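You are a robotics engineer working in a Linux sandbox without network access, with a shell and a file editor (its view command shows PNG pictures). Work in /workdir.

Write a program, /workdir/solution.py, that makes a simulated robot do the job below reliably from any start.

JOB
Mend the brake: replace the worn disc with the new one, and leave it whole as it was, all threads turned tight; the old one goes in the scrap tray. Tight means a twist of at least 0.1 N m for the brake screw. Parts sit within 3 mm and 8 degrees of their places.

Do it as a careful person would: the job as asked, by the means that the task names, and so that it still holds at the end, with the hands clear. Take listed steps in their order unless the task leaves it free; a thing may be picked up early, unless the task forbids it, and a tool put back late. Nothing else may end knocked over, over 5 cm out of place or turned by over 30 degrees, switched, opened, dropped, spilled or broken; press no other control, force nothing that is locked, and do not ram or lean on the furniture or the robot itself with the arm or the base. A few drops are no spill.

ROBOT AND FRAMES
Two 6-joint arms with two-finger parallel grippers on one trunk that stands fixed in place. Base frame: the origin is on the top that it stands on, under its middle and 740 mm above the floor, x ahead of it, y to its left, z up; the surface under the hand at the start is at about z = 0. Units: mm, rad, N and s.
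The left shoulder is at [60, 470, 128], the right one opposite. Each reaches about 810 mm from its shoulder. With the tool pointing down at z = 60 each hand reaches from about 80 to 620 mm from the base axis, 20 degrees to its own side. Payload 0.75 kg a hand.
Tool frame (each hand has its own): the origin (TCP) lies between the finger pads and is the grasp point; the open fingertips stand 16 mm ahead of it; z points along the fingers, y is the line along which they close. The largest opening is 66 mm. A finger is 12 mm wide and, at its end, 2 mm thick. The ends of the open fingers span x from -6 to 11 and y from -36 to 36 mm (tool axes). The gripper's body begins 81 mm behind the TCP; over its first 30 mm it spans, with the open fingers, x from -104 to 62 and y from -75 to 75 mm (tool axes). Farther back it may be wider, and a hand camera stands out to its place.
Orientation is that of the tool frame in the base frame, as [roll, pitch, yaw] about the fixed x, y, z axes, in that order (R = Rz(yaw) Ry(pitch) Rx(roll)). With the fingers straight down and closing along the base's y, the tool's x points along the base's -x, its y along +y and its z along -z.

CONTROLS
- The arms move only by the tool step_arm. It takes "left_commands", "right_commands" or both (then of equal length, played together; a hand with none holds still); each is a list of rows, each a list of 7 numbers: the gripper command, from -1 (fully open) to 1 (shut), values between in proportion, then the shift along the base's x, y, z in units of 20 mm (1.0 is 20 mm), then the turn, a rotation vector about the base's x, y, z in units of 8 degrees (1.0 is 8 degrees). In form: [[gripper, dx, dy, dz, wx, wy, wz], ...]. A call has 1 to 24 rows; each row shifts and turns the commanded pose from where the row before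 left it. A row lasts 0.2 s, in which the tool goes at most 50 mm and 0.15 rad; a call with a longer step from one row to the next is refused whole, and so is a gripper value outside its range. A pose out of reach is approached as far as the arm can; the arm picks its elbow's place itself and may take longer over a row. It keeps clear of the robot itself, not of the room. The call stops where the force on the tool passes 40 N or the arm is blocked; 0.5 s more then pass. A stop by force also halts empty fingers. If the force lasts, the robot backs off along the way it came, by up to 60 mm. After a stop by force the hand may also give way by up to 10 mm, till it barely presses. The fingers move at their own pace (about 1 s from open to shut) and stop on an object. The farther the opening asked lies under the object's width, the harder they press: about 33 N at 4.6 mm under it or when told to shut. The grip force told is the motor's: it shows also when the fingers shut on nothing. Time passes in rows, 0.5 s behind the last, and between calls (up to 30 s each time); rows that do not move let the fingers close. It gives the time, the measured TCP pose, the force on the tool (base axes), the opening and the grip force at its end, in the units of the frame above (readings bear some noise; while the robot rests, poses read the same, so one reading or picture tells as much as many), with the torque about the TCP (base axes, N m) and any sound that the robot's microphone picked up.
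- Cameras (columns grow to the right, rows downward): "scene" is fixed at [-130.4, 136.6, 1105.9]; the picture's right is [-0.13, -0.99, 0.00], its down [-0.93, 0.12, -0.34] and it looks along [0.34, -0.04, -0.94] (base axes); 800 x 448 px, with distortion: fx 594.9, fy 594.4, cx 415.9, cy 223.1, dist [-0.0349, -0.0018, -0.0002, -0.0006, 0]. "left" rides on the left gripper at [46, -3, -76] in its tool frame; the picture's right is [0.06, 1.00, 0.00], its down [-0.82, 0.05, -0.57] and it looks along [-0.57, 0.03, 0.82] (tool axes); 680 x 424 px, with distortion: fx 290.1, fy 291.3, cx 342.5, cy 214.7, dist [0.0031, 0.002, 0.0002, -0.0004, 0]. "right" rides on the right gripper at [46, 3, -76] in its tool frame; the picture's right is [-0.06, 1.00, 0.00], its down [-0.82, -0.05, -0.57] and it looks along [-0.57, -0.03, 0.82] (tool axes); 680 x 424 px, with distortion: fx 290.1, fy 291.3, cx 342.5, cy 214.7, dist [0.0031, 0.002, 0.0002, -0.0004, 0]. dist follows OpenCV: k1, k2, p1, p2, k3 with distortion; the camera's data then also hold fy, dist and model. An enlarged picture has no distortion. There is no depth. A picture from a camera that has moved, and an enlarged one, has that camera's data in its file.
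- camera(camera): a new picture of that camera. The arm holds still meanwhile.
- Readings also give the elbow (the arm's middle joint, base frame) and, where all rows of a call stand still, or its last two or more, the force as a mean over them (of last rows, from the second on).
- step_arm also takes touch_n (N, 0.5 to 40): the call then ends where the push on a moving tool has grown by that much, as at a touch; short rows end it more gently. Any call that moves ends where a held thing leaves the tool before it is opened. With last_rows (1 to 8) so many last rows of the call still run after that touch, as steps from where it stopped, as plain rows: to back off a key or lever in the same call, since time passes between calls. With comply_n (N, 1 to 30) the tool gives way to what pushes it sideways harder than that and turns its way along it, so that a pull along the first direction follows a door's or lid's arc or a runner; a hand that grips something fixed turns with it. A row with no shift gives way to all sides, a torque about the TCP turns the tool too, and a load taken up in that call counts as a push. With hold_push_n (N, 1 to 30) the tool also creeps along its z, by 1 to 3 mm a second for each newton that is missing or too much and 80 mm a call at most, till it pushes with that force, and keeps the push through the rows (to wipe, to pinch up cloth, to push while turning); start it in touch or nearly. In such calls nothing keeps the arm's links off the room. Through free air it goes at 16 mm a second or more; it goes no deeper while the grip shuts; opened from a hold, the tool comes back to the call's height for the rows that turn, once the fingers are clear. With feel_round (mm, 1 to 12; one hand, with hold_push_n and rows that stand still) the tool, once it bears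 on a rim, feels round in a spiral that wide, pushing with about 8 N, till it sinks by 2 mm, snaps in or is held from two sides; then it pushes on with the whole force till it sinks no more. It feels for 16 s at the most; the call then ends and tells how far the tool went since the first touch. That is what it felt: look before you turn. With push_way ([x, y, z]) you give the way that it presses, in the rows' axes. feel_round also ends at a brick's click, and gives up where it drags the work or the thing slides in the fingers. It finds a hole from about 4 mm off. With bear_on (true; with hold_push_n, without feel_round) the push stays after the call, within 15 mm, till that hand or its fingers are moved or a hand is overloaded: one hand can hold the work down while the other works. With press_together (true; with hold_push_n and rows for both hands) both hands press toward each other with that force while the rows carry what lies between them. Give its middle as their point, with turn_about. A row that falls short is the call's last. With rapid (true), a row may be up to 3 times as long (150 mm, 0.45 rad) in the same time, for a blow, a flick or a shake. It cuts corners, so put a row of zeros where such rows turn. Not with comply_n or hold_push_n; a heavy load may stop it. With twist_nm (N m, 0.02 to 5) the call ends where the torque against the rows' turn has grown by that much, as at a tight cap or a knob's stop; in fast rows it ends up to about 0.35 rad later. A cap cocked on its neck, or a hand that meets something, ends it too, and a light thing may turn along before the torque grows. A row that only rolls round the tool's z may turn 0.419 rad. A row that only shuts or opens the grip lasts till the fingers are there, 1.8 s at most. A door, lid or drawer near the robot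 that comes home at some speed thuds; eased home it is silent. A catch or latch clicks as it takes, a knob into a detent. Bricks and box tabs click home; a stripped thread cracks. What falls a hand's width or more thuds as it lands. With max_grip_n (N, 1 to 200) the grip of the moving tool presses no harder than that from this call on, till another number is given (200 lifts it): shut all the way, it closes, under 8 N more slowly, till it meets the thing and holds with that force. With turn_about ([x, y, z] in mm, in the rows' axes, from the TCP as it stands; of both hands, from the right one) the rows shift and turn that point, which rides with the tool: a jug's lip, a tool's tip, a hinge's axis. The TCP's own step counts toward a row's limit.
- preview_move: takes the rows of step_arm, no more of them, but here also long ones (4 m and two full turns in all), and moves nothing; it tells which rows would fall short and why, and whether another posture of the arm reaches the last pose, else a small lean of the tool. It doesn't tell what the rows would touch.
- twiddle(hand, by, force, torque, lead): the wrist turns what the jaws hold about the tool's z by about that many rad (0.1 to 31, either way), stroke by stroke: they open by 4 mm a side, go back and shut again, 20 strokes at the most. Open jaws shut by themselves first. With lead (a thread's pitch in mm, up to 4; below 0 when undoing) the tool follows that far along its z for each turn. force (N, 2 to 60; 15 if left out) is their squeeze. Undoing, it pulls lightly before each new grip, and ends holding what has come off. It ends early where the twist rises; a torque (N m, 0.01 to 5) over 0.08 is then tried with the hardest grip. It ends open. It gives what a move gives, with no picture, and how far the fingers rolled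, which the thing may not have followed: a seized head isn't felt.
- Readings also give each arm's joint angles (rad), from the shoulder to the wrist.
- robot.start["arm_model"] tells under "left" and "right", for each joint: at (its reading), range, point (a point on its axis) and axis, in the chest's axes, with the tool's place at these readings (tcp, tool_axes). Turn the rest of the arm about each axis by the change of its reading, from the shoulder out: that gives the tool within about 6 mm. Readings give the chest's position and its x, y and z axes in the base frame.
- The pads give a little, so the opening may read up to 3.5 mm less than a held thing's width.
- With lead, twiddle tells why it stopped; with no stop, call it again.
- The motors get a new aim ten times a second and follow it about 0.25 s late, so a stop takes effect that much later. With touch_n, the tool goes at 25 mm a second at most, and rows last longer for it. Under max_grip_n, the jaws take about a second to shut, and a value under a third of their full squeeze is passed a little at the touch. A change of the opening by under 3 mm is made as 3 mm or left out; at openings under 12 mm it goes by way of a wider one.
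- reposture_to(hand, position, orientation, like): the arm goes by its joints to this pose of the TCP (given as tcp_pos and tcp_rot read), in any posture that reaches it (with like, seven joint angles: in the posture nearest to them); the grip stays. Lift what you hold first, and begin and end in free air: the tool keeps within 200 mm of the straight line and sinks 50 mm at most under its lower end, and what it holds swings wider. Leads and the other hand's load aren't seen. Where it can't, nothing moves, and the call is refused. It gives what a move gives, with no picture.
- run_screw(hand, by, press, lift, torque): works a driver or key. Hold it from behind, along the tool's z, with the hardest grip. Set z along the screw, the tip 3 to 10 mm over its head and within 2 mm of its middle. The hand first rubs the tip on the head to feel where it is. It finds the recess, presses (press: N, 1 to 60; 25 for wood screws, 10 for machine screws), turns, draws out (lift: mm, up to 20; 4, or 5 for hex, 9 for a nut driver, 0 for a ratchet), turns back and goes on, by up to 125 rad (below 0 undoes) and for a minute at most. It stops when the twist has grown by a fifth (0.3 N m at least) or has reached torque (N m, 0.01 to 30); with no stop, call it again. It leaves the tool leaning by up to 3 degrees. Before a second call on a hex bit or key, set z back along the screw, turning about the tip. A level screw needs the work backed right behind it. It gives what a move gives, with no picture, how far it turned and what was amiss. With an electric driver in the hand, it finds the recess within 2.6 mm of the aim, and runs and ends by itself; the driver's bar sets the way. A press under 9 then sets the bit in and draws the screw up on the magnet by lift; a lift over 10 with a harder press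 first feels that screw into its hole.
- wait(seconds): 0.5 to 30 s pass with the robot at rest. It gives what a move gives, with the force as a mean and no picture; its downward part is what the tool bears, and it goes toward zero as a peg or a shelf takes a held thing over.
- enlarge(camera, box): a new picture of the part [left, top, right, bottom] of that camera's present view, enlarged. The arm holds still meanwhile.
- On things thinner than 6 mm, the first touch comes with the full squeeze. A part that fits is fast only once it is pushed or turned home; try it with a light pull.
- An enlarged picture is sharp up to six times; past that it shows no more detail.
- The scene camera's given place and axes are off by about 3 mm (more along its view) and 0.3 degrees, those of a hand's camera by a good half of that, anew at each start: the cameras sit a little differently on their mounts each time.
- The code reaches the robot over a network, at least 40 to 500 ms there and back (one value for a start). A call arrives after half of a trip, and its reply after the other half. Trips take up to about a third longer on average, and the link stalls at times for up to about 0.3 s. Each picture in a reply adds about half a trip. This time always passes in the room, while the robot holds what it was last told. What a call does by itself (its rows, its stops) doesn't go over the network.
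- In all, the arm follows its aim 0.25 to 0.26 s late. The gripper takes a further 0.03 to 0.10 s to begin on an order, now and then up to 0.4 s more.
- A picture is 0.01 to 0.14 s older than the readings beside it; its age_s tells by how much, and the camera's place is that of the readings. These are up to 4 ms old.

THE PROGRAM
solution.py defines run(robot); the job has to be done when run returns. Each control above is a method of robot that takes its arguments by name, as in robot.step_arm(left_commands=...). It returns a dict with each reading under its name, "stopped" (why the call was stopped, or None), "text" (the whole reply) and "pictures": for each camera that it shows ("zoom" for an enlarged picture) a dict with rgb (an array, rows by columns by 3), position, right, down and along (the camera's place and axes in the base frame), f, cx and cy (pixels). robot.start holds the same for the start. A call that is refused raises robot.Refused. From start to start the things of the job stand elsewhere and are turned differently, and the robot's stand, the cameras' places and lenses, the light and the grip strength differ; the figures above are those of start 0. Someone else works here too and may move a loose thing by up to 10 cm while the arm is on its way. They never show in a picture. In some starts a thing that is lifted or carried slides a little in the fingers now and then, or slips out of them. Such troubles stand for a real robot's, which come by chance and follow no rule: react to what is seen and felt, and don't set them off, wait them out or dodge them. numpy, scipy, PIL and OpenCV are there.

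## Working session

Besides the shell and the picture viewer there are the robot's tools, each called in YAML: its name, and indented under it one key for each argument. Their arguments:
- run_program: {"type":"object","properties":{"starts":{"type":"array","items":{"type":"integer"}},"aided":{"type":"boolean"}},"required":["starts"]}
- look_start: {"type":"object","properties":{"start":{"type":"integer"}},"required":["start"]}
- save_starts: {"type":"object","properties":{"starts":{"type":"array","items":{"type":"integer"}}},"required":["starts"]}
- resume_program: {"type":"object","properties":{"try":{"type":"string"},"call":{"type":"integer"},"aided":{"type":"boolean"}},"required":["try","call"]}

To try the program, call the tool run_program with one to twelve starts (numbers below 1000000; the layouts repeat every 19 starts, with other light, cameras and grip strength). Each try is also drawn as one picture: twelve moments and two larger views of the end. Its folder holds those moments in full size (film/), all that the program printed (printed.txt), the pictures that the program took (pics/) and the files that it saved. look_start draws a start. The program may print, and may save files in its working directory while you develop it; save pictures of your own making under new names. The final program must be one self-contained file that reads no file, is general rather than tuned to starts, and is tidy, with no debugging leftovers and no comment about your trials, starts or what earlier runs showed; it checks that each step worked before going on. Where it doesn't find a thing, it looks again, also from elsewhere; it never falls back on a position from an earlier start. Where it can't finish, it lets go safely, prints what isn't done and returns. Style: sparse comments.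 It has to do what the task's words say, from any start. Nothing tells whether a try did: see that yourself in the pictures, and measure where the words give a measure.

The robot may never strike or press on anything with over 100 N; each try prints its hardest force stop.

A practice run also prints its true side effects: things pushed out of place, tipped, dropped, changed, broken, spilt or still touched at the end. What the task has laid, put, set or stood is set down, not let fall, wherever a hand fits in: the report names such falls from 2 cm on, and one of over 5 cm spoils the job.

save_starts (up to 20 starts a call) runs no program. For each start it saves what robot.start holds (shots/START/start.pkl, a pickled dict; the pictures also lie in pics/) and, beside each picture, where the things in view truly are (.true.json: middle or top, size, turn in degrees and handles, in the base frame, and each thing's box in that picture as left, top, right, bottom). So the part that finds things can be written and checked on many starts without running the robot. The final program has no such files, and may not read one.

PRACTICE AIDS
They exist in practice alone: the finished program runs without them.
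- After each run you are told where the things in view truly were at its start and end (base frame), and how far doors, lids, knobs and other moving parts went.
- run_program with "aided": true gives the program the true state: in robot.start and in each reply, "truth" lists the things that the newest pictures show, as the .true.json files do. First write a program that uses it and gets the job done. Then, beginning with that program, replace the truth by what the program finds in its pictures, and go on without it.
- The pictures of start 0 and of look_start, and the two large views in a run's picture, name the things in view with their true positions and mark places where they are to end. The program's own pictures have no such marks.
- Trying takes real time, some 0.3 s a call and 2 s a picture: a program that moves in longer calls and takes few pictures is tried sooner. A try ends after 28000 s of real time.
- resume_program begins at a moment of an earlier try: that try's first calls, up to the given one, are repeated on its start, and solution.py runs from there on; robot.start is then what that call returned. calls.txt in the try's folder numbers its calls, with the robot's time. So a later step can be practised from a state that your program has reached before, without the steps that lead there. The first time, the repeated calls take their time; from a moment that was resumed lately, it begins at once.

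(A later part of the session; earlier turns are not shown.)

```bash
cd /workdir && cat dev/v_core.py
```

```text
import cv2
import numpy as np
from scipy.spatial import ConvexHull
from scipy.spatial.transform import Rotation

# ---------------------------------------------------------------- geometry

UP = np.array([0.0, 0.0, 1.0])


def pose(p=(0, 0, 0), R=None):
    T = np.eye(4)
    T[:3, 3] = p
    if R is not None:
        T[:3, :3] = R
    return T


def rot(v):
    return Rotation.from_rotvec(v).as_matrix()


def rotvec(R):
    return Rotation.from_matrix(R[:3, :3]).as_rotvec()


def flat(x, y, z, yaw=0.0):
    return pose((x, y, z), rot((0, 0, yaw)))


def inv(T):
    return pose(-T[:3, :3].T @ T[:3, 3], T[:3, :3].T)


def apply(T, X):
    return np.asarray(X, float) @ T[:3, :3].T + T[:3, 3]


def unit(v):
    return v / (np.linalg.norm(v, axis=-1, keepdims=True) + 1e-12)


def wrap(a, period=2 * np.pi):
    return (a + period / 2) % period - period / 2


def raised(T, by):
    return pose(by * UP) @ T


def backed(T, by):
    return T @ pose(-by * UP)


def rolled(T, by):
    return T @ flat(0, 0, 0, by)


def spun(T, point, by):
    """T turned about the vertical through a point of its own."""
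    at = pose(apply(T, point))
    return at @ flat(0, 0, 0, by) @ inv(at) @ T


def facing(T, way):
    """T turned about its own z till its x points along way as nearly as it can."""
    x, y, _ = way @ T[:3, :3]
    return rolled(T, np.arctan2(y, x))


def heading(T):
    return np.arctan2(T[1, 0], T[0, 0])


def lean(T):
    return np.degrees(np.arccos(min(1.0, abs(T[2, 2]))))


# ---------------------------------------------------------------- shapes


def circle(r, z, x=0.0, y=0.0, n=48):
    a = np.arange(n) * 2 * np.pi / n
    return np.c_[x + r * np.cos(a), y + r * np.sin(a), np.full(n, z)]


def oblong(a, b, z):
    return np.array([[a, b, z], [-a, b, z], [-a, -b, z], [a, -b, z]], float)


class Solid:
    """A convex piece: it gives an outline and hides what lies behind it."""

    def __init__(self, name, points, weight=1.0):
        hull = ConvexHull(np.vstack(points))
        self.name, self.weight = name, weight
        self.points = hull.points[hull.vertices]
        self.planes = np.unique(hull.equations.round(5), axis=0)

    def outline(self, eye_T):
        P = apply(eye_T, self.points)
        if P[:, 2].min() < 3:
            return None
        flat_points = (P[:, :2] / P[:, 2:] * 1000).astype(np.float32)
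        order = cv2.convexHull(flat_points, returnPoints=False).ravel()
        return self.points[np.r_[order, order[0]]]

    def hides(self, eye, X, grow):
        a = self.planes[:, :3] @ eye + self.planes[:, 3] - grow
        b = (X - eye) @ self.planes[:, :3].T
        t = -a / np.where(np.abs(b) < 1e-9, 1e-9, b)
        enter = np.where(b < 0, t, 0).max(1)
        leave = np.where(b >= 0, t, 9).min(1)
        return (enter < leave) & (enter < 1 - (2 * max(grow, 0) + 0.3) / np.linalg.norm(X - eye, axis=1))


class Rim:
    """An edge drawn on a body, closed unless told otherwise."""

    def __init__(self, name, points, weight=1.0, closed=True):
        self.name, self.weight = name, weight
        self.points = np.vstack([points, points[:1]]) if closed else np.array(points, float)

    def outline(self, eye_T):
        return self.points if apply(eye_T, self.points)[:, 2].min() > 3 else None


def drum(name, r, z0, z1, x=0.0, bevel=0.0, weight=1.0, n=48):
    return Solid(name, [circle(r - c, z, x, n=n) for c, z in
                        ((0, z0), (0, z1 - bevel), (bevel, z1))], weight)


def slab(name, a, b, z0, z1, bevel=0.0, weight=1.0):
    return Solid(name, [oblong(a - c, b - c, z) for c, z in
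                        ((bevel, z0), (0, z0 + bevel), (0, z1 - bevel), (bevel, z1))], weight)


def rounded(a, b, r, z):
    return np.vstack([circle(r, z, *corner[:2], n=16)[(4 * k + np.arange(5)) % 16]
                      for k, corner in enumerate(oblong(a - r, b - r, z))])


def lozenge(z, less=0.0):
    return np.vstack([circle(25 - less, z, n=64), circle(10 - less, z, 34), circle(10 - less, z, -34)])


# ---------------------------------------------------------------- pictures


class View:
    """A picture with its lens; T is the camera's pose."""

    def __init__(self, pic):
        self.rgb = np.ascontiguousarray(pic["rgb"][..., :3]).astype(np.uint8)
        self.h, self.w = self.rgb.shape[:2]
        self.f = np.array([pic["f"], pic.get("fy", pic["f"])], float)
        self.c = np.array([pic["cx"], pic["cy"]], float)
        self.dist = np.array(pic.get("dist", np.zeros(5)), float)
        axes = np.c_[pic["right"], pic["down"], pic["along"]]
        self.T = pose(pic["position"], Rotation.from_matrix(axes).as_matrix())
        self.tone = cv2.GaussianBlur(np.sqrt(self.rgb.astype(np.float32) * 255 + 800), (0, 0), 0.7)
        self.blind = np.zeros((self.h, self.w), np.uint8)

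    def project(self, P):
        P = np.atleast_2d(P)
        x, y = (P[:, :2] / np.maximum(P[:, 2:], 1e-3)).T
        k1, k2, p1, p2, k3 = self.dist
        r = np.minimum(x * x + y * y, 3.0)
        s = 1 + r * (k1 + r * (k2 + r * k3))
        return np.c_[x * s + 2 * p1 * x * y + p2 * (r + 2 * x * x),
                     y * s + p1 * (r + 2 * y * y) + 2 * p2 * x * y] * self.f + self.c

    def rays(self, uv):
        uv = np.atleast_2d(uv).astype(float)
        P = np.c_[(uv - self.c) / self.f, np.ones(len(uv))]
        for _ in range(5):
            P[:, :2] += (uv - self.project(P)) / self.f
        return P

    def pixels(self, X):
        return self.project(apply(inv(self.T), X))

    def on_level(self, uv, z):
        d = self.rays(uv) @ self.T[:3, :3].T
        return self.T[:3, 3] + d * ((z - self.T[2, 3]) / np.minimum(d[:, 2], -1e-3))[:, None]

    def inside(self, uv, margin=0):
        ok = np.all((uv >= margin) & (uv <= np.array([self.w, self.h]) - 1 - margin), axis=1)
        at = uv[ok].round().astype(int)
        ok[ok] = self.blind[at[:, 1], at[:, 0]] == 0
        return ok

    def sample(self, image, uv):
        maps = uv.astype(np.float32).reshape(len(uv), -1, 2)
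        out = cv2.remap(image, maps, None, cv2.INTER_LINEAR, borderMode=cv2.BORDER_REPLICATE)
        return out.reshape(uv.shape[:-1] + image.shape[2:])


def edge_points(view, T, body, others=(), gap=6.0):
    """Visible points on the edges of a body at pose T in the camera's frame."""
    X, D, owner = [], [], []
    for i, piece in enumerate(body):
        loop = piece.outline(T) if piece.weight else None
        if loop is None:
            continue
        P = apply(T, loop)
        step = np.linalg.norm(np.diff(P[:, :2] / P[:, 2:], axis=0), axis=1) * view.f[0]
        run = np.r_[0, np.cumsum(step)]
        n = int(np.clip(run[-1] / gap, 12, 260))
        at = (np.arange(n) + 0.5) * run[-1] / n
        k = np.searchsorted(run, at) - 1
        d = loop[k + 1] - loop[k]
        X.append(loop[k] + d * ((at - run[k]) / step[k])[:, None])
        D.append(unit(d))
        owner.append(np.full(n, i))
    if not X:
        return np.zeros((0, 3)), np.zeros((0, 2)), np.zeros((0, 2)), np.zeros(0, int)
    X, D, owner = np.vstack(X), np.vstack(D), np.concatenate(owner)
    uv = view.project(apply(T, X))
    keep = view.inside(uv, 4)
    for To, pieces, grow in [(T, body, -0.15)] + [(To, b, 0.6) for To, b in others]:
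        eye, Xo = inv(To)[:3, 3], apply(inv(To) @ T, X)
        for i, piece in enumerate(pieces):
            if isinstance(piece, Solid) and keep.any():
                test = keep & ((owner != i) | (pieces is not body))
                keep[test] = ~piece.hides(eye, Xo[test], grow)
    X, D, owner, uv = X[keep], D[keep], owner[keep], uv[keep]
    t = unit(view.project(apply(T, X + 0.05 * D)) - uv)
    return X, uv, np.c_[t[:, 1], -t[:, 0]], owner


def edge_peaks(view, uv, normal, reach, keep=5):
    """The clearest edges within reach along each normal: their offsets and how clear they are."""
    s = np.arange(-2 * reach - 2, 2 * reach + 3) * 0.5
    along = np.c_[-normal[:, 1], normal[:, 0]]
    line = uv[:, None] + s[None, :, None] * normal[:, None]
    tone = sum(view.sample(view.tone, line + k * along[:, None]) for k in (-1.5, 0, 1.5)) / 3
    change = tone[:, 2:] - tone[:, :-2]
    grey = change.mean(2, keepdims=True)
    g = np.sqrt((grey ** 2).sum(2) + 3 * ((change - grey) ** 2).sum(2))
    a, b, c = g[:, :-2], g[:, 1:-1], g[:, 2:]
    offset = s[2:-2] + 0.25 * (a - c) / np.minimum(a - 2 * b + c, -1e-6)
    clear = ((b >= a) & (b > c) & (b > 1.8)) * b / (b + 6)
    order = np.argsort(-clear, axis=1)[:, :keep]
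    return np.take_along_axis(offset, order, 1), np.take_along_axis(clear, order, 1)


def consensus(J, offset, clear, width, hold, back, reach, draws):
    """The small motion that lays the most points on edges. Random picks of edges give the starts."""
    rng, rows = np.random.default_rng(0), np.arange(len(J))
    places = np.arange(-4 * reach - 8, 4 * reach + 9) / 4
    closeness = clear[:, None] / (1 + ((places[:, None] - offset[:, None]) / width[:, None, None]) ** 2) ** 2
    merit, nearest = closeness.max(2), np.take_along_axis(offset, closeness.argmax(2), 1)

    def solve(J, w, r):
        weighted = np.swapaxes(J * w[..., None], -1, -2)
        return np.linalg.solve(weighted @ J + np.diag(hold), weighted @ r[..., None] + (hold * back)[:, None])[..., 0]

    def best(D, keep):
        at = np.clip((D @ J.T - places[0]) * 4 + 0.5, 0, len(places) - 1).astype(int)
        order = np.argsort(0.5 * ((D - back) ** 2 @ hold) - merit[rows, at].sum(1))[:keep]
        return D[order], at[order]

    point, peak = np.unravel_index(rng.choice(clear.size, (draws, 8), p=(clear / clear.sum()).ravel()), clear.shape)
    D = np.vstack([np.zeros(6), solve(J[point], 1 / width[point] ** 2, offset[point, peak])])
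    for keep in (80, 40, 20, 10, 5, 2):
        D, at = best(D, keep)
        D = solve(J, merit[rows, at] / width ** 2, nearest[rows, at])
    D, at = best(D, 1)
    matched = (np.abs(J @ D[0] - nearest[rows, at[0]]) < width) & (merit[rows, at[0]] > 0)
    return D[0], matched


def fit_pose(views, body, T0, spread, others=(), reaches=(8, 4, 2), pivot=(0, 0, 0)):
    """Refine a body's pose on its edges; others are (pose, body) pairs that may hide it.

    spread: how far (mm, degrees; the body's axes) the pose may lie from T0.
    Gives the pose, the share of edge points that match, and their count.
    """
    T, pivot = T0.copy(), np.array(pivot, float)
    hold = 1 / np.r_[spread[:3], np.radians(spread[3:])] ** 2
    for reach in reaches:
        rows = []
        for view in views:
            into = inv(view.T)
            Tc = into @ T
            X, uv, normal, _ = edge_points(view, Tc, body, [(into @ To, b) for To, b in others])
            if len(X):
                P = apply(Tc, X)
                nf = normal * view.f / P[:, 2:]
                g = np.c_[nf, -(nf * P[:, :2]).sum(1) / P[:, 2]] @ Tc[:3, :3]
                rows.append((np.c_[g, np.cross(X - pivot, g)], *edge_peaks(view, uv, normal, reach),
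                             np.maximum(1.0, 0.3 * view.f[0] / P[:, 2])))
        if not any(row[2].any() for row in rows):
            return T, 0.0, 0
        E = inv(T) @ T0
        d, matched = consensus(*map(np.concatenate, zip(*rows)), hold, np.r_[apply(E, pivot) - pivot, rotvec(E)], reach, 150 * (reach - 2))
        R = rot(d[3:])
        T = T @ pose(d[:3] + pivot - R @ pivot, R)
    return T, matched.mean(), int(matched.sum())


def edge_maps(view, shrink, border):
    """For eight directions, how clearly an edge runs across each place."""
    tone = cv2.resize(view.tone, None, fx=1 / shrink, fy=1 / shrink, interpolation=cv2.INTER_AREA)
    blind = cv2.resize(view.blind, tone.shape[1::-1], interpolation=cv2.INTER_NEAREST) > 0
    gx, gy = cv2.Sobel(tone, cv2.CV_32F, 1, 0) / 8, cv2.Sobel(tone, cv2.CV_32F, 0, 1) / 8
    xx, xy, yy = (gx * gx).sum(2), (gx * gy).sum(2), (gy * gy).sum(2)
    maps = []
    for a in np.arange(8) * np.pi / 8:
        power = xx * np.cos(a) ** 2 + xy * np.sin(2 * a) + yy * np.sin(a) ** 2
        clear = (power / (xx + yy + 1e-3)) ** 3 * power / (power + 40)
        clear[blind] = 0.15
        maps.append(np.pad(cv2.GaussianBlur(clear.astype(np.float32), (0, 0), 0.7), border, constant_values=0.15))
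    return maps


def search_pose(view, body, guesses, others, reach, pivot, keep=4):
    """The likeliest poses of a body within reach (mm) of one of the guesses."""
    into = inv(view.T)
    centre = apply(into @ guesses[0], pivot)
    scale = view.f[0] / max(centre[2], 20)
    shrink = max(1.0, scale / 1.1)
    n = int(min(80, reach * scale / shrink + 2))
    maps, found = edge_maps(view, shrink, n + 1), []
    rest = [(into @ To, b) for To, b in others]
    for guess in guesses:
        for depth in np.arange(-(reach // 14), reach // 14 + 1) * 9:
            T = pose(unit(centre) * depth) @ into @ guess
            _, uv, normal, owner = edge_points(view, T, body, rest, 2.5 * shrink)
            weights = np.array([piece.weight for piece in body])[owner]
            bins = (np.arctan2(normal[:, 1], normal[:, 0]) * 8 / np.pi).round().astype(int) % 8
            score = np.zeros((2 * n + 1, 2 * n + 1), np.float32)
            for (u, v), k, w in zip(((uv + 0.5) / shrink).astype(int) + 1, bins, weights):
                score += w * maps[k][v:v + 2 * n + 1, u:u + 2 * n + 1]
            for _ in range(2):
                _, best, _, at = cv2.minMaxLoc(score)
                shift = np.r_[(np.array(at) - n) * shrink / view.f * apply(T, pivot)[2], 0]
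                found.append((best / (weights.sum() + 10), view.T @ pose(shift) @ T))
                cv2.circle(score, at, 4, 0, -1)
    return [T for _, T in sorted(found, key=lambda f: -f[0])[:keep]]


def locate(view, body, guesses, spread, others=(), reach=0, pivot=(0, 0, 0)):
    """Search for a body near the guesses and fit it."""
    px = view.f[0] / max(apply(inv(view.T) @ guesses[0], pivot)[2], 20)
    steps = [int(np.clip(4 * px, 7, 24)), int(np.clip(2 * px, 4, 10)), 4, 2]
    starts = guesses[:1] + search_pose(view, body, guesses, others, reach, pivot) if reach else guesses
    return best_fit(fit_pose([view], body, T, spread, others, steps, pivot) for T in starts)


def best_fit(fits):
    return max(fits, key=lambda fit: fit[1] * fit[2] ** 0.4)


def silhouette(view, T, body):
    T, mask = inv(view.T) @ T, np.zeros((view.h, view.w), np.uint8)
    for piece in body:
        loop = piece.outline(T) if isinstance(piece, Solid) else None
        if loop is not None:
            uv = np.clip(view.project(apply(T, loop)), -4000, 4000)
            cv2.fillConvexPoly(mask, (uv * 16).round().astype(np.int32), 1, shift=4)
    return mask


def colour_mask(view, kind):
    r, g, b = cv2.GaussianBlur(view.rgb, (0, 0), 0.7).astype(np.float32).transpose(2, 0, 1) + 4
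    mask = {"green": lambda: (g > 1.35 * r) & (g > 1.12 * b) & (g > 20),
            "red": lambda: (r > 2.1 * g) & (r > 2.1 * b) & (r > 35),
            "blue": lambda: (b > 1.3 * g) & (b > 1.7 * r) & (b > 35),
            "orange": lambda: (r > 1.31 * g) & (r < 2.1 * g) & (g > 1.12 * b) & (r > 35),
            "dark": lambda: np.maximum(r, b) < 0.55 * np.median(g)}[kind]()
    return (mask & (view.blind == 0)).astype(np.uint8)


def patches(view, kind, z, least, most):
    """Middles and long axes of the patches of a colour whose area at height z lies between two sizes."""
    mask = cv2.morphologyEx(colour_mask(view, kind), cv2.MORPH_CLOSE, np.ones((3, 3)))
    count, labels, stats, _ = cv2.connectedComponentsWithStats(mask)
    for k in range(1, count):
        if stats[k, 4] < 6:
            continue
        rows, columns = np.nonzero(labels == k)
        X = view.on_level(np.c_[columns, rows], z)
        depth = apply(inv(view.T), X)[:, 2]
        area = depth ** 3 / view.f.prod() / (view.T[2, 3] - z)
        if least < area.sum() < most:
            spread = np.cov(X[:, :2].T, aweights=area)
            yield flat(*np.average(X[:, :2], 0, area), 0, 0.5 * np.arctan2(2 * spread[0, 1], spread[0, 0] - spread[1, 1]))


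class Camera:
    def __init__(self, robot, side):
        self.robot, self.side = robot, side
        self.lens = View(robot.start["pictures"][side])

    @property
    def eye(self):
        return self.lens.T

    def picture(self, around=None, margin=1.15):
        """A new picture, enlarged on some points if they are given."""
        if around is None:
            view = View(self.robot.camera(camera=self.side)["pictures"][self.side])
        else:
            size = np.array([self.lens.w, self.lens.h])
            uv = np.clip(self.lens.project(apply(inv(self.eye), around)), 0, size)
            box = size * np.clip((np.ptp(uv, axis=0) / size).max() * margin, 1 / 6, 1.0)
            corner = np.clip((uv.max(0) + uv.min(0) - box) / 2, 0, size - box)
            reply = self.robot.enlarge(camera=self.side, box=[int(x) for x in np.r_[corner, corner + box]])
            view = View(reply["pictures"]["zoom"])
        view.T = self.eye
        return view
```

```bash
cd /workdir && cat dev/arm.py
```

```text
# ---------------------------------------------------------------- arms

JOINTS = [0, 1, 3, 4, 5, 6]
FRICTION_BAND = np.array([6, 13, 5, 4, 3, 6]) * 1e-3
DROOP = np.array([0, -10, -6, 0, -2, 0]) * 1e-3
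STIFFNESS = np.array([80, 220, 220, 20, 40, 10]) * 1e3  # N mm per rad
SWING = (-1.11, 1.337)  # beyond this the shoulder meets the trunk
OPEN = 66.0
TIP = 17.0  # the pads' reach ahead of the tool point
FINGERTIPS = np.array([0, 0, TIP])
UPPER, FORE, WRIST, KINK = 305.94, 300.0, 200.0, 0.1974  # link lengths; the upper arm's bend


class Failed(Exception):
    """A step did not work."""


def hand_pose(tip, yaw):
    """The tool pointing down with its fingertips at tip and its camera toward yaw."""
    return flat(*tip, yaw) @ pose(FINGERTIPS, np.diag([1.0, -1.0, -1.0]))


def leaning(point, toward, tilt, inset):
    """A hand that leans toward an azimuth about its closing line, with the camera on the high side
    (tilt > 0) or the low one. The fingers' lowest corner is level with point, inset past it."""
    way = np.array([np.cos(toward), np.sin(toward), 0])
    R = rot(abs(tilt) * np.cross(UP, way)) @ hand_pose((0, 0, 0), toward + np.pi * (tilt >= 0))[:3, :3]
    return pose(point + inset * way - R @ (-1.8 if tilt >= 0 else 8.55, 0, TIP), R)


def tip_of(T):
    return apply(T, FINGERTIPS)


def finger_points(width, heights):
    """Points on the fingers' skin at some distances from their tips."""
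    s = np.array(heights, float)[:, None]
    u, v = np.array([[0, .25, .5, .75, 1, 1, 1, .75, .5, .25, 0, 0], [0, 0, 0, 0, 0, .5, 1, 1, 1, 1, 1, .5]])
    x = (-1.8 - 0.33 * s) * (1 - u) + (8.55 + 0.2 * s) * u
    one = np.stack([x, width / 2 + np.minimum(1.65 + 0.45 * s, 32) * v, TIP - s + 0 * u], -1).reshape(-1, 3)
    return np.vstack([one, one * (1, -1, 1)])


BODY_POINTS = np.array([(x, y, z) for x in np.linspace(-104, 62, 9) for y in np.linspace(-75, 75, 9) for z in (-81, -111)])


def finger_edges(width):
    line = np.array([[-10.4, 2.5, -9], [-1.8, 0, 16], [8.55, 0, 16], [8.55, 1.65, 16], [13.5, 12.6, -9]])
    return [Rim("finger", (line + (0, width / 2, 0)) * (1, side, 1), closed=False) for side in (1, -1)]


def finger_bulk(width):
    corners = np.array([[-1.9, -0.2, 16.2], [8.7, -0.2, 16.2], [8.7, 1.9, 16.2], [-1.9, 1.9, 16.2],
                        [-20, 3, -45], [21, 3, -45], [21, 30, -45], [-20, 30, -45]])
    root = np.array([[x, y, z] for x in (-20, 22) for y in (3, 32) for z in (-36, -52)])
    return [Solid("finger", [(c + (0, width / 2, 0)) * (1, side, 1)]) for side in (1, -1) for c in (corners, root)]


def line(start, end, pace=35.0, turn=0.13):
    shift, v = end[:3, 3] - start[:3, 3], rotvec(end[:3, :3] @ start[:3, :3].T)
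    if np.linalg.norm(shift) < 0.5 and np.linalg.norm(np.cross(v, start[:3, 2])) < 0.005:
        turn = 0.412
    n = int(max(1, np.ceil(np.linalg.norm(shift) / pace), np.ceil(np.linalg.norm(v) / turn)))
    return [pose(start[:3, 3] + shift * k / n, rot(v * k / n) @ start[:3, :3]) for k in range(1, n + 1)]


class Arm(Camera):
    """One arm. Poses given to it are true ones; offset holds what its readings miss."""

    def __init__(self, robot, side):
        super().__init__(robot, side)
        model = robot.start["arm_model"][side]
        chest = pose(robot.start["chest position"], Rotation.from_matrix(np.transpose(robot.start["chest axes"])).as_matrix())
        self.zero = np.array(model["at"])[JOINTS]
        self.limits = np.array(model["range"])[JOINTS] + (0.01, -0.01)
        self.limits[0] = SWING
        self.points = apply(chest, np.array(model["point"])[JOINTS])
        self.axes = unit(np.array(model["axis"])[JOINTS]) @ chest[:3, :3].T
        self.home = chest @ pose(model["tcp"], Rotation.from_matrix(np.transpose(model["tool_axes"])).as_matrix())
        self.spin = np.sign(self.axes[5] @ self.home[:3, 2])
        self.offset = np.zeros(6)
        self.bias = DROOP.copy()
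        self.opening = OPEN
        self.focus = FINGERTIPS
        self.load, self.hold = None, None  # the thing in the hand, and its pose there
        self.take(robot.start)
        self.aim = self.read
        self.rest = hand_pose((280, 0.96 * self.points[0, 1], 310), np.pi)
        self.calibrate()

    def forward(self, q, jacobian=False):
        T, points, axes = np.eye(4), [], []
        for p, a, R in zip(self.points, self.axes, rot(self.axes * (q - self.zero)[:, None])):
            points.append(apply(T, p))
            axes.append(T[:3, :3] @ a)
            T = T @ pose(p - R @ p, R)
        T = T @ self.home
        if jacobian:
            return T, np.vstack([np.cross(axes, T[:3, 3] - np.array(points)).T, np.transpose(axes)])
        return T

    def command(self, q):
        return self.forward(np.clip(q, *self.limits.T))

    def solve(self, T, q):
        q = np.array(q, float)
        for _ in range(40):
            now, J = self.forward(q, True)
            e = np.r_[T[:3, 3] - now[:3, 3], rotvec(T[:3, :3] @ now[:3, :3].T)]
            if np.abs(e).max() < 1e-5:
                break
            step = np.linalg.lstsq(J, e, rcond=None)[0]
            q += step * min(1.0, 0.4 / np.abs(step).max())
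        return q

    def take(self, reply):
        self.reply, s = reply, self.side
        self.read = pose(reply[s + "_tcp_pos"], Rotation.from_euler("xyz", reply[s + "_tcp_rot"]).as_matrix())
        self.q = self.solve(self.read, np.array(reply[s + "_joint angles"])[JOINTS])
        self.width = reply[s + "_grip_width"]
        self.force = np.array(reply.get(s + "_mean force", reply[s + "_ft_force"]))
        self.twist = np.array(reply[s + "_torque"]) @ self.read[:3, 2]
        self.stopped = reply["stopped"]

    @property
    def true(self):
        return self.forward(self.q + self.offset)

    @property
    def tip(self):
        return tip_of(self.true)

    @property
    def eye(self):
        return self.true @ self.mount

    @property
    def leverage(self):
        """How the working point and the tool's axes move with each joint."""
        T, J = self.forward(self.q + self.offset, True)
        J[:3] += np.cross(J[3:].T, T[:3, :3] @ self.focus).T
        return J

    def correct(self, T):
        self.offset = self.solve(T, self.q + self.offset) - self.q

    def joints_for(self, T):
        return self.solve(T, self.q + self.offset) - self.offset

    def reach(self, T, spare=0.0):
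        """Joint readings for a pose, or None where it is too near the arm's limits."""
        x, y, h = T[:3, 3] - WRIST * T[:3, 2] - self.points[1]
        r, azimuth = np.hypot(x, y), np.arctan2(y, x)
        d, swing = np.hypot(r, h), self.axes[0, 2] * azimuth
        if not (SWING[0] + spare < swing - self.offset[0] < SWING[1] - spare and 150 < d < 592 - 300 * spare):
            return None
        upper = np.arctan2(r, h) - np.arccos((UPPER ** 2 + d * d - FORE ** 2) / (2 * UPPER * d))
        fore = np.arctan2(r, h) + np.arccos((FORE ** 2 + d * d - UPPER ** 2) / (2 * FORE * d))
        R = rot((0, -fore, 0)) @ rot((0, 0, -azimuth)) @ T[:3, :3]
        q = np.array([swing, upper - KINK, fore - upper + KINK, self.spin * np.arctan2(R[1, 2], R[0, 2]),
                      np.arccos(np.clip(R[2, 2], -1, 1)), self.spin * np.arctan2(R[2, 1], -R[2, 0])]) - self.offset
        q[5] = wrap(q[5])
        free = np.all((np.abs(q - self.limits.mean(1)) < np.ptp(self.limits, axis=1) / 2 - 0.07 - spare)[1:])
        return q if free and q[4] > 0.27 + spare else None

    def stance(self, point, focus, roll=0.0, spare=0.02):
        """The most upright pose within reach that brings a point of the tool to a place."""
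        for tilt in np.radians(np.arange(0, 40, 0.5)):
            for toward in np.radians(np.arange(0, 360, 10)):
                R = leaning(np.zeros(3), toward, tilt, 0)[:3, :3]
                T = pose(point - R @ focus, R)
                for q in (self.reach(T, spare), self.reach(rolled(T, 1), spare)):
                    if q is not None:
                        R = self.forward(np.r_[q[:5], roll * self.spin] + self.offset)[:3, :3]
                        return pose(point - R @ focus, R)
        raise Failed("a place is out of reach")

    def play(self, aims, **options):
        """Go through commanded poses, in as many rows as they need. False if that was cut short."""
        aims = [P for start, end in zip([self.aim] + aims, aims) for P in line(start, end, 48, 0.145)]
        for first in range(0, len(aims), 24):
            rows = []
            for aim in aims[first:first + 24]:
                turn = np.degrees(rotvec(aim[:3, :3] @ self.aim[:3, :3].T)) / 8
                row = [1 - 2 * self.opening / OPEN, *(aim[:3, 3] - self.aim[:3, 3]) / 20, *turn]
                rows.append([round(float(x), 6) for x in row])
                self.aim = aim
            self.take(self.robot.step_arm(**{self.side + "_commands": rows}, **options))
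            note(self)  # DEV
            if self.stopped:
                self.aim = self.read
            if self.load and self.width < self.load.narrowest:
                name, self.load = self.load.name, None
                raise Failed(f"the {name} slipped out of the hand")
            if self.stopped:
                return False
            if "out of reach" in self.reply["text"]:
                self.reposture(self.q + self.bias)
                return False
        return True

    def learn(self, change):
        self.bias = DROOP + np.clip(self.bias + change - DROOP, -0.025, 0.025)

    def move(self, T, pace=35.0, **options):
        q = self.joints_for(T)
        lead = FRICTION_BAND * np.clip((q - self.q) / 0.01, -1, 1) * 0.8
        aims = line(self.aim, self.command(q + self.bias + lead), pace)
        before = self.q
        if not self.play(aims + aims[-1:] * (len(aims) > 1), **options):
            return False
        if not options:
            self.learn(np.clip(q - self.q, -0.015, 0.015) * 0.4 * (np.abs(q - before) > 0.03))
        return True

    def follow(self, poses, **options):
        """Go through close-set poses, leading each joint across its friction band."""
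        aims, last = [self.aim], self.q + self.offset
        for T in poses:
            q = self.solve(T, last)
            lead = FRICTION_BAND * np.clip((q - last) / 0.004, -1, 1) * 0.7
            aims.append(self.command(q - self.offset + self.bias + lead))
            last = q
        return self.play(aims[1:] + aims[-1:], **options)

    def reposture(self, q):
        """Go by the joints. This also fixes the commanded pose where it is not known."""
        q = np.clip(q, *(self.limits + (0.02, -0.02)).T)
        self.aim = self.forward(q)
        angles = Rotation.from_matrix(self.aim[:3, :3]).as_euler("xyz")
        self.take(self.robot.reposture_to(hand=self.side, position=self.aim[:3, 3].tolist(), orientation=angles.tolist(),
                                          like=np.insert(q, 2, 0).tolist()))

    def route(self, T, level):
        """Poses on the way to T by the joints, with the hand and its load kept above level."""
        load = [apply(self.hold, self.load.corners)] if self.load else []
        points = np.vstack([finger_points(self.opening, [0]), BODY_POINTS, *load])

        def lifted(P):
            return raised(P, max(0, level - apply(P, points)[:, 2].min()))

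        first, last = self.joints_for(lifted(self.true)), self.reach(lifted(T), -0.03)
        if last is None:
            return None
        n = int(2 + np.abs(last - first)[:5].max() / 0.12 + abs(last - first)[5] / 0.5)
        return [(q, lifted(self.forward(q + self.offset))) for q in np.linspace(first, last, n)]

    def travel(self, T, level=135.0, pace=35.0):
        route = self.route(T, level)
        if route is None:
            return False
        aims = [self.aim]
        for q, P in route:
            aims += line(aims[-1], self.command(self.solve(P, q + self.offset) - self.offset + self.bias), pace)
        return self.play(aims[1:] + aims[-1:]) and self.move(T, pace)

    def grip(self, opening, **options):
        self.opening = opening
        self.play([self.aim], **options)
        return self.width

    def miss(self, T):
        """How far the working point (mm) and the tool's axes (degrees) are from a pose."""
        now = self.true
        return apply(T, self.focus) - apply(now, self.focus), np.degrees(rotvec(T[:3, :3] @ now[:3, :3].T))

    def settle(self, T, across=0.6, along=1.0, angle=0.8, tries=14):
        """Bring the hand to a pose in free air, leading each joint across its friction band."""
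        for n in range(tries):
            d, a = self.miss(T)
            slack = 1 + max(0, n - tries / 2) / tries * 2
            if np.hypot(*d[:2]) < across * slack and abs(d[2]) < along * slack and np.abs(a).max() < angle * slack:
                note(self, n, d, a)  # DEV
                return True
            scale = 1 / np.r_[across, across, along, np.radians([angle] * 3)]
            J, e = self.leverage * scale[:, None], np.r_[d, np.radians(a)] * scale
            best = None
            for code in range(1, 64):
                used = [j for j in range(6) if code >> j & 1]
                step = np.linalg.lstsq(J[:, used], e, rcond=None)[0]
                cost = np.sum((J[:, used] @ step - e) ** 2) + np.sum((J[:, used] * 0.0015) ** 2)
                if best is None or cost < best[0]:
                    best = cost, used, step
            step = np.zeros(6)
            step[best[1]] = best[2]
            wanted, way = self.q + step, np.sign(step)
            push = self.command(wanted + self.bias + way * FRICTION_BAND)
            before = self.q
            if not self.play([push]) or np.linalg.norm(self.force) > 22:
                return False
            short = np.clip(wanted - self.q, -0.012, 0.012)
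            stuck = (way != 0) & (np.abs(self.q - before) < 0.001)
            self.learn(np.where(way != 0, 0.5 * short + stuck * way * 0.001, 0.3 * short))
        note(self, "unsettled", *self.miss(T))  # DEV
        return False

    def picture(self, around=None, margin=1.15):
        view = super().picture(around, margin)
        view.blind = cv2.dilate(silhouette(view, self.true, finger_bulk(self.width)), np.ones((7, 7)))
        return view

    def calibrate(self):
        """Find where the camera really sits from the outline of the open fingers."""
        T, share, _ = fit_pose([self.lens], finger_edges(self.width), self.read, (4, 4, 4, 0.01, 0.01, 0.01),
                               reaches=(24, 8, 2))
        self.mount = inv(T if share > 0.7 else self.read) @ self.lens.T
```

```bash
cd /workdir && cat dev/models.py dev/bench.py dev/note.py dev/dbg.py
```

```text
# ---------------------------------------------------------------- things

PITCH = 34.0  # from the shaft to each screw
HEAD_TOP, THREAD = 103.0, 4.0
FRAME = [slab("base", 60, 50, 2, 12, 0.6), slab("body", 30, 30, 12, 66, 2, 0), slab("top", 45, 31, 66, 76, 0.6)]
COVER = [Solid("plate", [lozenge(84), lozenge(92)]), Solid("flange", [lozenge(92), lozenge(98.5), lozenge(99, .5)]),
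         drum("boss", 19, 99, 112, bevel=1), Rim("hole", circle(5.5, 112)),
         *(drum("head", 5.3, 99, 105, x, 1, 0.0) for x in (PITCH, -PITCH))]
HEAD = [drum("head", 5.3, 99, 103, bevel=1.1), Rim("top", circle(4.2, 103.05))]
WHOLE = FRAME + [drum("disc", 23, 76, 84)] + COVER
DISC = [drum("disc", 23, -4, 4), Rim("core", circle(14, 4.05)), Rim("hole", oblong(7.4, 7.4, 4.05))]
TRAY = [Solid("tray", [rounded(62.3, 52.3, 7.5, z) for z in (0, 25.3)]),
        Rim("brim", rounded(62.3, 52.3, 7.5, 25.35)), Rim("inside", rounded(60.1, 50.1, 5.5, 25.35))]


def squarish(r, z, power=2.7):
    points = circle(1, 0, n=40)
    return points * r / (np.abs(points) ** power).sum(1, keepdims=True) ** (1 / power) + z * UP


# The driver's frame: the origin at its tip, z toward its handle, x up as it lies.
DRIVER = [Solid("shaft", [circle(r, z, n=24) for z, r in ((0, 0.7), (3, 2.5), (6, 3), (103, 3))]),
          Solid("collar", [squarish(r, z) for z, r in ((101.8, 7), (104, 10.6), (107, 12), (111, 12.1), (117, 11.1))]),
          Solid("waist", [squarish(10.9, z) for z in (112, 130)], 0),
          Solid("grip", [squarish(r, z) for z, r in ((126.1, 11.8), (136, 13.5), (146, 14.75), (156, 15), (187, 15.1),
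                                                     (195, 14.6), (199, 13.3), (202, 8.2), (203.6, 4))]),
          Rim("band", squarish(11.9, 126)), Rim("band", squarish(15.2, 186.8))]


def driver_guesses(view):
    """Poses in which the handle's blue collar, dark grip and blue end all fall on their colours."""
    blue, dark = colour_mask(view, "blue"), colour_mask(view, "dark")
    marks = [(z, blue) for z in (108, 114, 120, 191, 195, 199)] + [(z, dark & ~blue) for z in range(134, 184, 8)]
    for patch in patches(view, "blue", 30, 80, 2200):
        for at in (114, 195):
            poses = [flat(*patch[:2, 3], 24, yaw) @ pose((at, 0, 0), np.c_[UP, (0, 1, 0), (-1, 0, 0)])
                     for yaw in np.radians(np.arange(0, 360, 3))]
            uv = view.pixels(np.vstack([apply(T, [(6, 0, z) for z, _ in marks]) for T in poses]))
            hits = [mask[round(v), round(u)] if seen else 0.4
                    for (u, v), seen, (_, mask) in zip(uv, view.inside(uv), marks * len(poses))]
            score = np.reshape(hits, (len(poses), -1)).mean(1)
            best = np.argmax(sum(np.roll(score, k) for k in range(-4, 5)))
            if score[best] > 0.6:
                yield poses[best]


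class Thing:
    """Something to be found and handled; T is its pose as last seen."""

    def __init__(self, name, body, pivot, heights, spread, turns, guesses, least=0.6, narrowest=0.0):
        self.name, self.body, self.pivot, self.heights, self.spread = name, body, np.array(pivot, float), heights, spread
        self.turns, self.guesses, self.least, self.narrowest = turns, guesses, least, narrowest
        points = np.vstack([piece.points for piece in body])
        low, high = points.min(0), points.max(0)
        self.corners = np.array([np.where([k & 1, k & 2, k & 4], high, low) for k in range(8)])
        self.T = None

    @property
    def middle(self):
        return apply(self.T, self.pivot)

    def off(self, T, point):
        return np.linalg.norm(apply(T, self.pivot) - point)

    def settled(self, T, eye):
        """T shifted along the line of sight to a height at which the thing can lie."""
        at = apply(T, self.pivot)
        return pose((at - eye) * (np.clip(at[2], *self.heights) - at[2]) / (at[2] - eye[2])) @ T

    def fit(self, view, guesses, reach, others=(), turns=(0,), doubt=1.0):
        """The thing's pose near one of the guesses, or None where the picture doesn't bear it out."""
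        T, share, count = best_fit(locate(view, self.body, [spun(guess, self.pivot, turn) for turn in np.radians(turns)],
                                          np.multiply(self.spread, doubt), others, reach, self.pivot) for guess in guesses)
        log("  fit", self.name, "%.2f %d" % (share, count), apply(T, self.pivot), apply(T, self.pivot) - apply(guesses[0], self.pivot), np.degrees(rotvec(inv(guesses[0]) @ T)))  # DEV
        return T if share > self.least and count > 20 else None


def by_colour(kind, z, least, most, up=0.0):
    return lambda view: (raised(T, up) for T in patches(view, kind, z, least, most))


def block(T, top, a=0.0, b=0.0, r=0.0, x=0.0, y=0.0):
    """A rounded box that stands on the table, for keeping clear of things."""
    return (*apply(T, (x, y, 0))[:2], heading(T), a, b, r, top)


def gaps(points, blocks):
    """Distance of points (..., 3) from the nearest block."""
    x, y, yaw, a, b, r, top = np.array(blocks).T
    dx, dy = points[..., :1] - x, points[..., 1:2] - y
    u, v = np.abs(dx * np.cos(yaw) + dy * np.sin(yaw)) - a, np.abs(dy * np.cos(yaw) - dx * np.sin(yaw)) - b
    side = np.hypot(np.maximum(u, 0), np.maximum(v, 0)) + np.minimum(np.maximum(u, v), 0) - r
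    over = points[..., 2:] - top
    return (np.hypot(np.maximum(side, 0), np.maximum(over, 0)) + np.minimum(np.maximum(side, over), 0)).min(-1)


# ---------------------------------------------------------------- finding things

WORKSPACE = 430.0  # the things of the job lie within this distance of the trunk
LOOKOUTS = [(270, 230, 0), (270, 40, 0), (220, 330, 90), (140, 330, 150), (250, 150, -60)]  # x, outward, camera's azimuth


class Bench:
    """The arms, the cameras and what is known of the things on the table."""

    def __init__(self, robot):
        self.robot = robot
        self.arms = [Arm(robot, side) for side in ("left", "right")]
        self.scene = Camera(robot, "scene")
        self.motor = Thing("motor", WHOLE, (0, 0, 90), (90, 90), (8, 8, 8, 3, 3, 4), range(0, 180, 7),
                           by_colour("green", 103, 900, 7000), 0.65)
        self.driver = Thing("driver", DRIVER, (0, 0, 150), (15, 25), (8, 8, 8, 4, 4, 6), (0, -3, 3, -6, 6, -10, 10), driver_guesses, 0.45, 12)
        self.new = Thing("new disc", DISC, (0, 0, 0), (4, 15), (8, 8, 6, 6, 6, 6), range(0, 90, 10), by_colour("orange", 12, 450, 3000, 10))
        self.tray = Thing("tray", TRAY, (0, 0, 25), (25, 25), (8, 8, 6, 2, 2, 6), range(0, 180, 7), by_colour("red", 18, 4000, 30000), 0.5)

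    def spot(self, thing, camera, view):
        """Look closer at whatever may be the thing in a wide view."""
        last = np.array([150.0, 0, 0]) if thing.T is None else thing.middle
        guesses = sorted((T for T in thing.guesses(view) if thing.off(T, 0) < WORKSPACE), key=lambda T: thing.off(T, last))
        for _ in range(3):
            if not guesses:
                break
            place = apply(guesses[0], thing.pivot)
            here = [T for T in guesses if thing.off(T, place) < 45]
            guesses = [T for T in guesses if thing.off(T, place) >= 45]
            close = camera.picture(np.vstack([apply(T, thing.corners) for T in here]), 1.3)
            T = thing.fit(close, [T for T in thing.guesses(close) if thing.off(T, place) < 45] or here, 16, turns=thing.turns)
            if T is not None:
                thing.T = thing.settled(T, close.T[:3, 3])
                return True
        return False

    def lookouts(self):
        yield self.scene
        for x, out, azimuth in LOOKOUTS:
            for arm in self.arms:
                side = np.sign(arm.rest[1, 3])
                if not arm.load and arm.travel(hand_pose((x, side * out, 250), side * np.radians(azimuth)), 200):
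                    yield arm
                    self.park(arm)

    def find(self, *things):
        """Search with the fixed camera first, then with the hands' cameras from several places."""
        for camera in self.lookouts():
            view = camera.picture()
            things = [thing for thing in things if not self.spot(thing, camera, view)]
            if not things:
                if camera is not self.scene:
                    self.park(camera)
                return
        raise Failed("not found: " + ", ".join(thing.name for thing in things))

    def other(self, arm):
        return self.arms[arm is self.arms[0]]

    def park(self, arm):
        arm.travel(arm.rest)

    def sight(self, arm, reach=0, others=()):
        """Correct an arm's readings by how its camera sees the motor."""
        M = self.motor.T
        view = arm.picture(apply(M, np.vstack([oblong(60, 50, 12), oblong(45, 31, 100)])), 1.05 + reach / 60)
        return self.align(arm, view, reach, others)

    def align(self, arm, view, reach, others=()):
        M = self.motor.T
        T = self.motor.fit(view, [M], reach, others, (0, -4, 4, -8, 8) if reach > 20 else (0,), 1.0 if reach > 5 else 0.2)
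        if T is not None:
            arm.correct(M @ inv(T) @ arm.true)
            view.T = arm.eye
        return T is not None

    def survey(self):
        for arm in self.arms:
            arm.reposture(arm.reach(arm.rest))
        self.find(self.motor)
        self.motor.T = flat(*self.motor.middle[:2], 0, heading(self.motor.T))
        for arm in self.arms:
            for roll in (0.0, 1.2, -1.2):
                arm.travel(arm.stance(self.motor.middle + 22 * UP, np.array([0, 0, 110]), roll, 0.06))
                if self.sight(arm, 40):
                    break
            else:
                raise Failed("the motor is not seen from the hand")
            self.park(arm)
        self.find(self.driver, self.new, self.tray)


import pickle, json  # DEV
np.set_printoptions(precision=2, suppress=True, linewidth=170)  # DEV
VERBOSE = [0]; LOG = []
def note(arm, *a):
    if not a:
        LOG.append(dict(side=arm.side, t=arm.reply["clock"], aim=arm.solve(arm.aim, arm.q), q=arm.q, F=arm.force, M=np.array(arm.reply[arm.side+"_torque"]), J=arm.forward(arm.q, True)[1], tw=arm.twist, text=arm.reply["text"], w=arm.width, tip=arm.tip))
        extra = [l for l in arm.reply["text"].split("\n") if not l.startswith(("left_", "right_", "clock", "chest", "left joints allow", "right joints allow", "stops so far"))]
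        if extra or arm.stopped:
            print("   !!", arm.reply["clock"], arm.stopped, [l for l in extra if arm.stopped is None or arm.stopped not in l])
    elif VERBOSE[0] or a[0] == "unsettled":
        print("   settle", *a, "bias", arm.bias * 1000)
def show(arm, tag=""):
    print(tag, "t", arm.reply["clock"], "tip", arm.tip, "lean %.1f" % lean(arm.true), "F", arm.force, "tw %.2f" % arm.twist, "w", arm.width, arm.reply[arm.side + "_grasp_force"])
def truth(o, name):
    return [t for t in o["truth"] if t["name"] == name and "centre" in t]


LOGF = open("log.txt", "w")
def log(*a): print(*a, file=LOGF, flush=True)
def true_screw(S):
    s = [t for t in truth(TRUTH[0], "brake screw") if np.linalg.norm(t["centre"][:2] - S[:2]) < 22] if "truth" in TRUTH[0] else []
    return (s[0]["centre"], s[0]["yaw"], s[0].get("tilt")) if s else None
TRUTH = [None]
class Spy:
    def __init__(self, robot): self.r = robot; self.start = robot.start; TRUTH[0] = robot.start
    @property
    def _n(self): return self.r._n
    def __getattr__(self, k):
        f = getattr(self.r, k)
        def g(*a, **kw):
            o = f(*a, **kw)
            if o.get("truth"): TRUTH[0] = o
            return o
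        return g

SKIP = ("robot", "reply", "lens", "load", "guesses", "body")
def things_of(job): return {k: v for k, v in job.__dict__.items() if isinstance(v, Thing)}
def save(name, job):
    state = {k: v for k, v in job.__dict__.items() if k not in ("robot", "arms", "scene") and not isinstance(v, Thing)}
    arms = [({k: v for k, v in a.__dict__.items() if k not in SKIP}, [k for k, v in things_of(job).items() if v is a.load]) for a in job.arms]
    start = {k: v for k, v in job.robot.start.items()}
    pickle.dump((state, arms, {k: v.T for k, v in things_of(job).items()}, start), open(name + ".pkl", "wb"))
    print("saved", name, "at", job.robot._n - 1 + BASE[0], "t", max(a.reply["clock"] for a in job.arms))
BASE = [0]
def load(robot, path, call=0):
    state, arms, things, start = pickle.load(open("/workdir/runs/" + path + ".pkl", "rb")); BASE[0] = call
    now = robot.start; robot = Spy(robot); robot.start = start
    job = Job(robot); job.__dict__.update(state)
    for k, T in things.items(): getattr(job, k).T = T
    for a, (d, held) in zip(job.arms, arms):
        a.__dict__.update(d); a.reply = now; a.load = getattr(job, held[0]) if held else None
        if a.side + "_tcp_pos" in now: a.take(now)
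    return job
```

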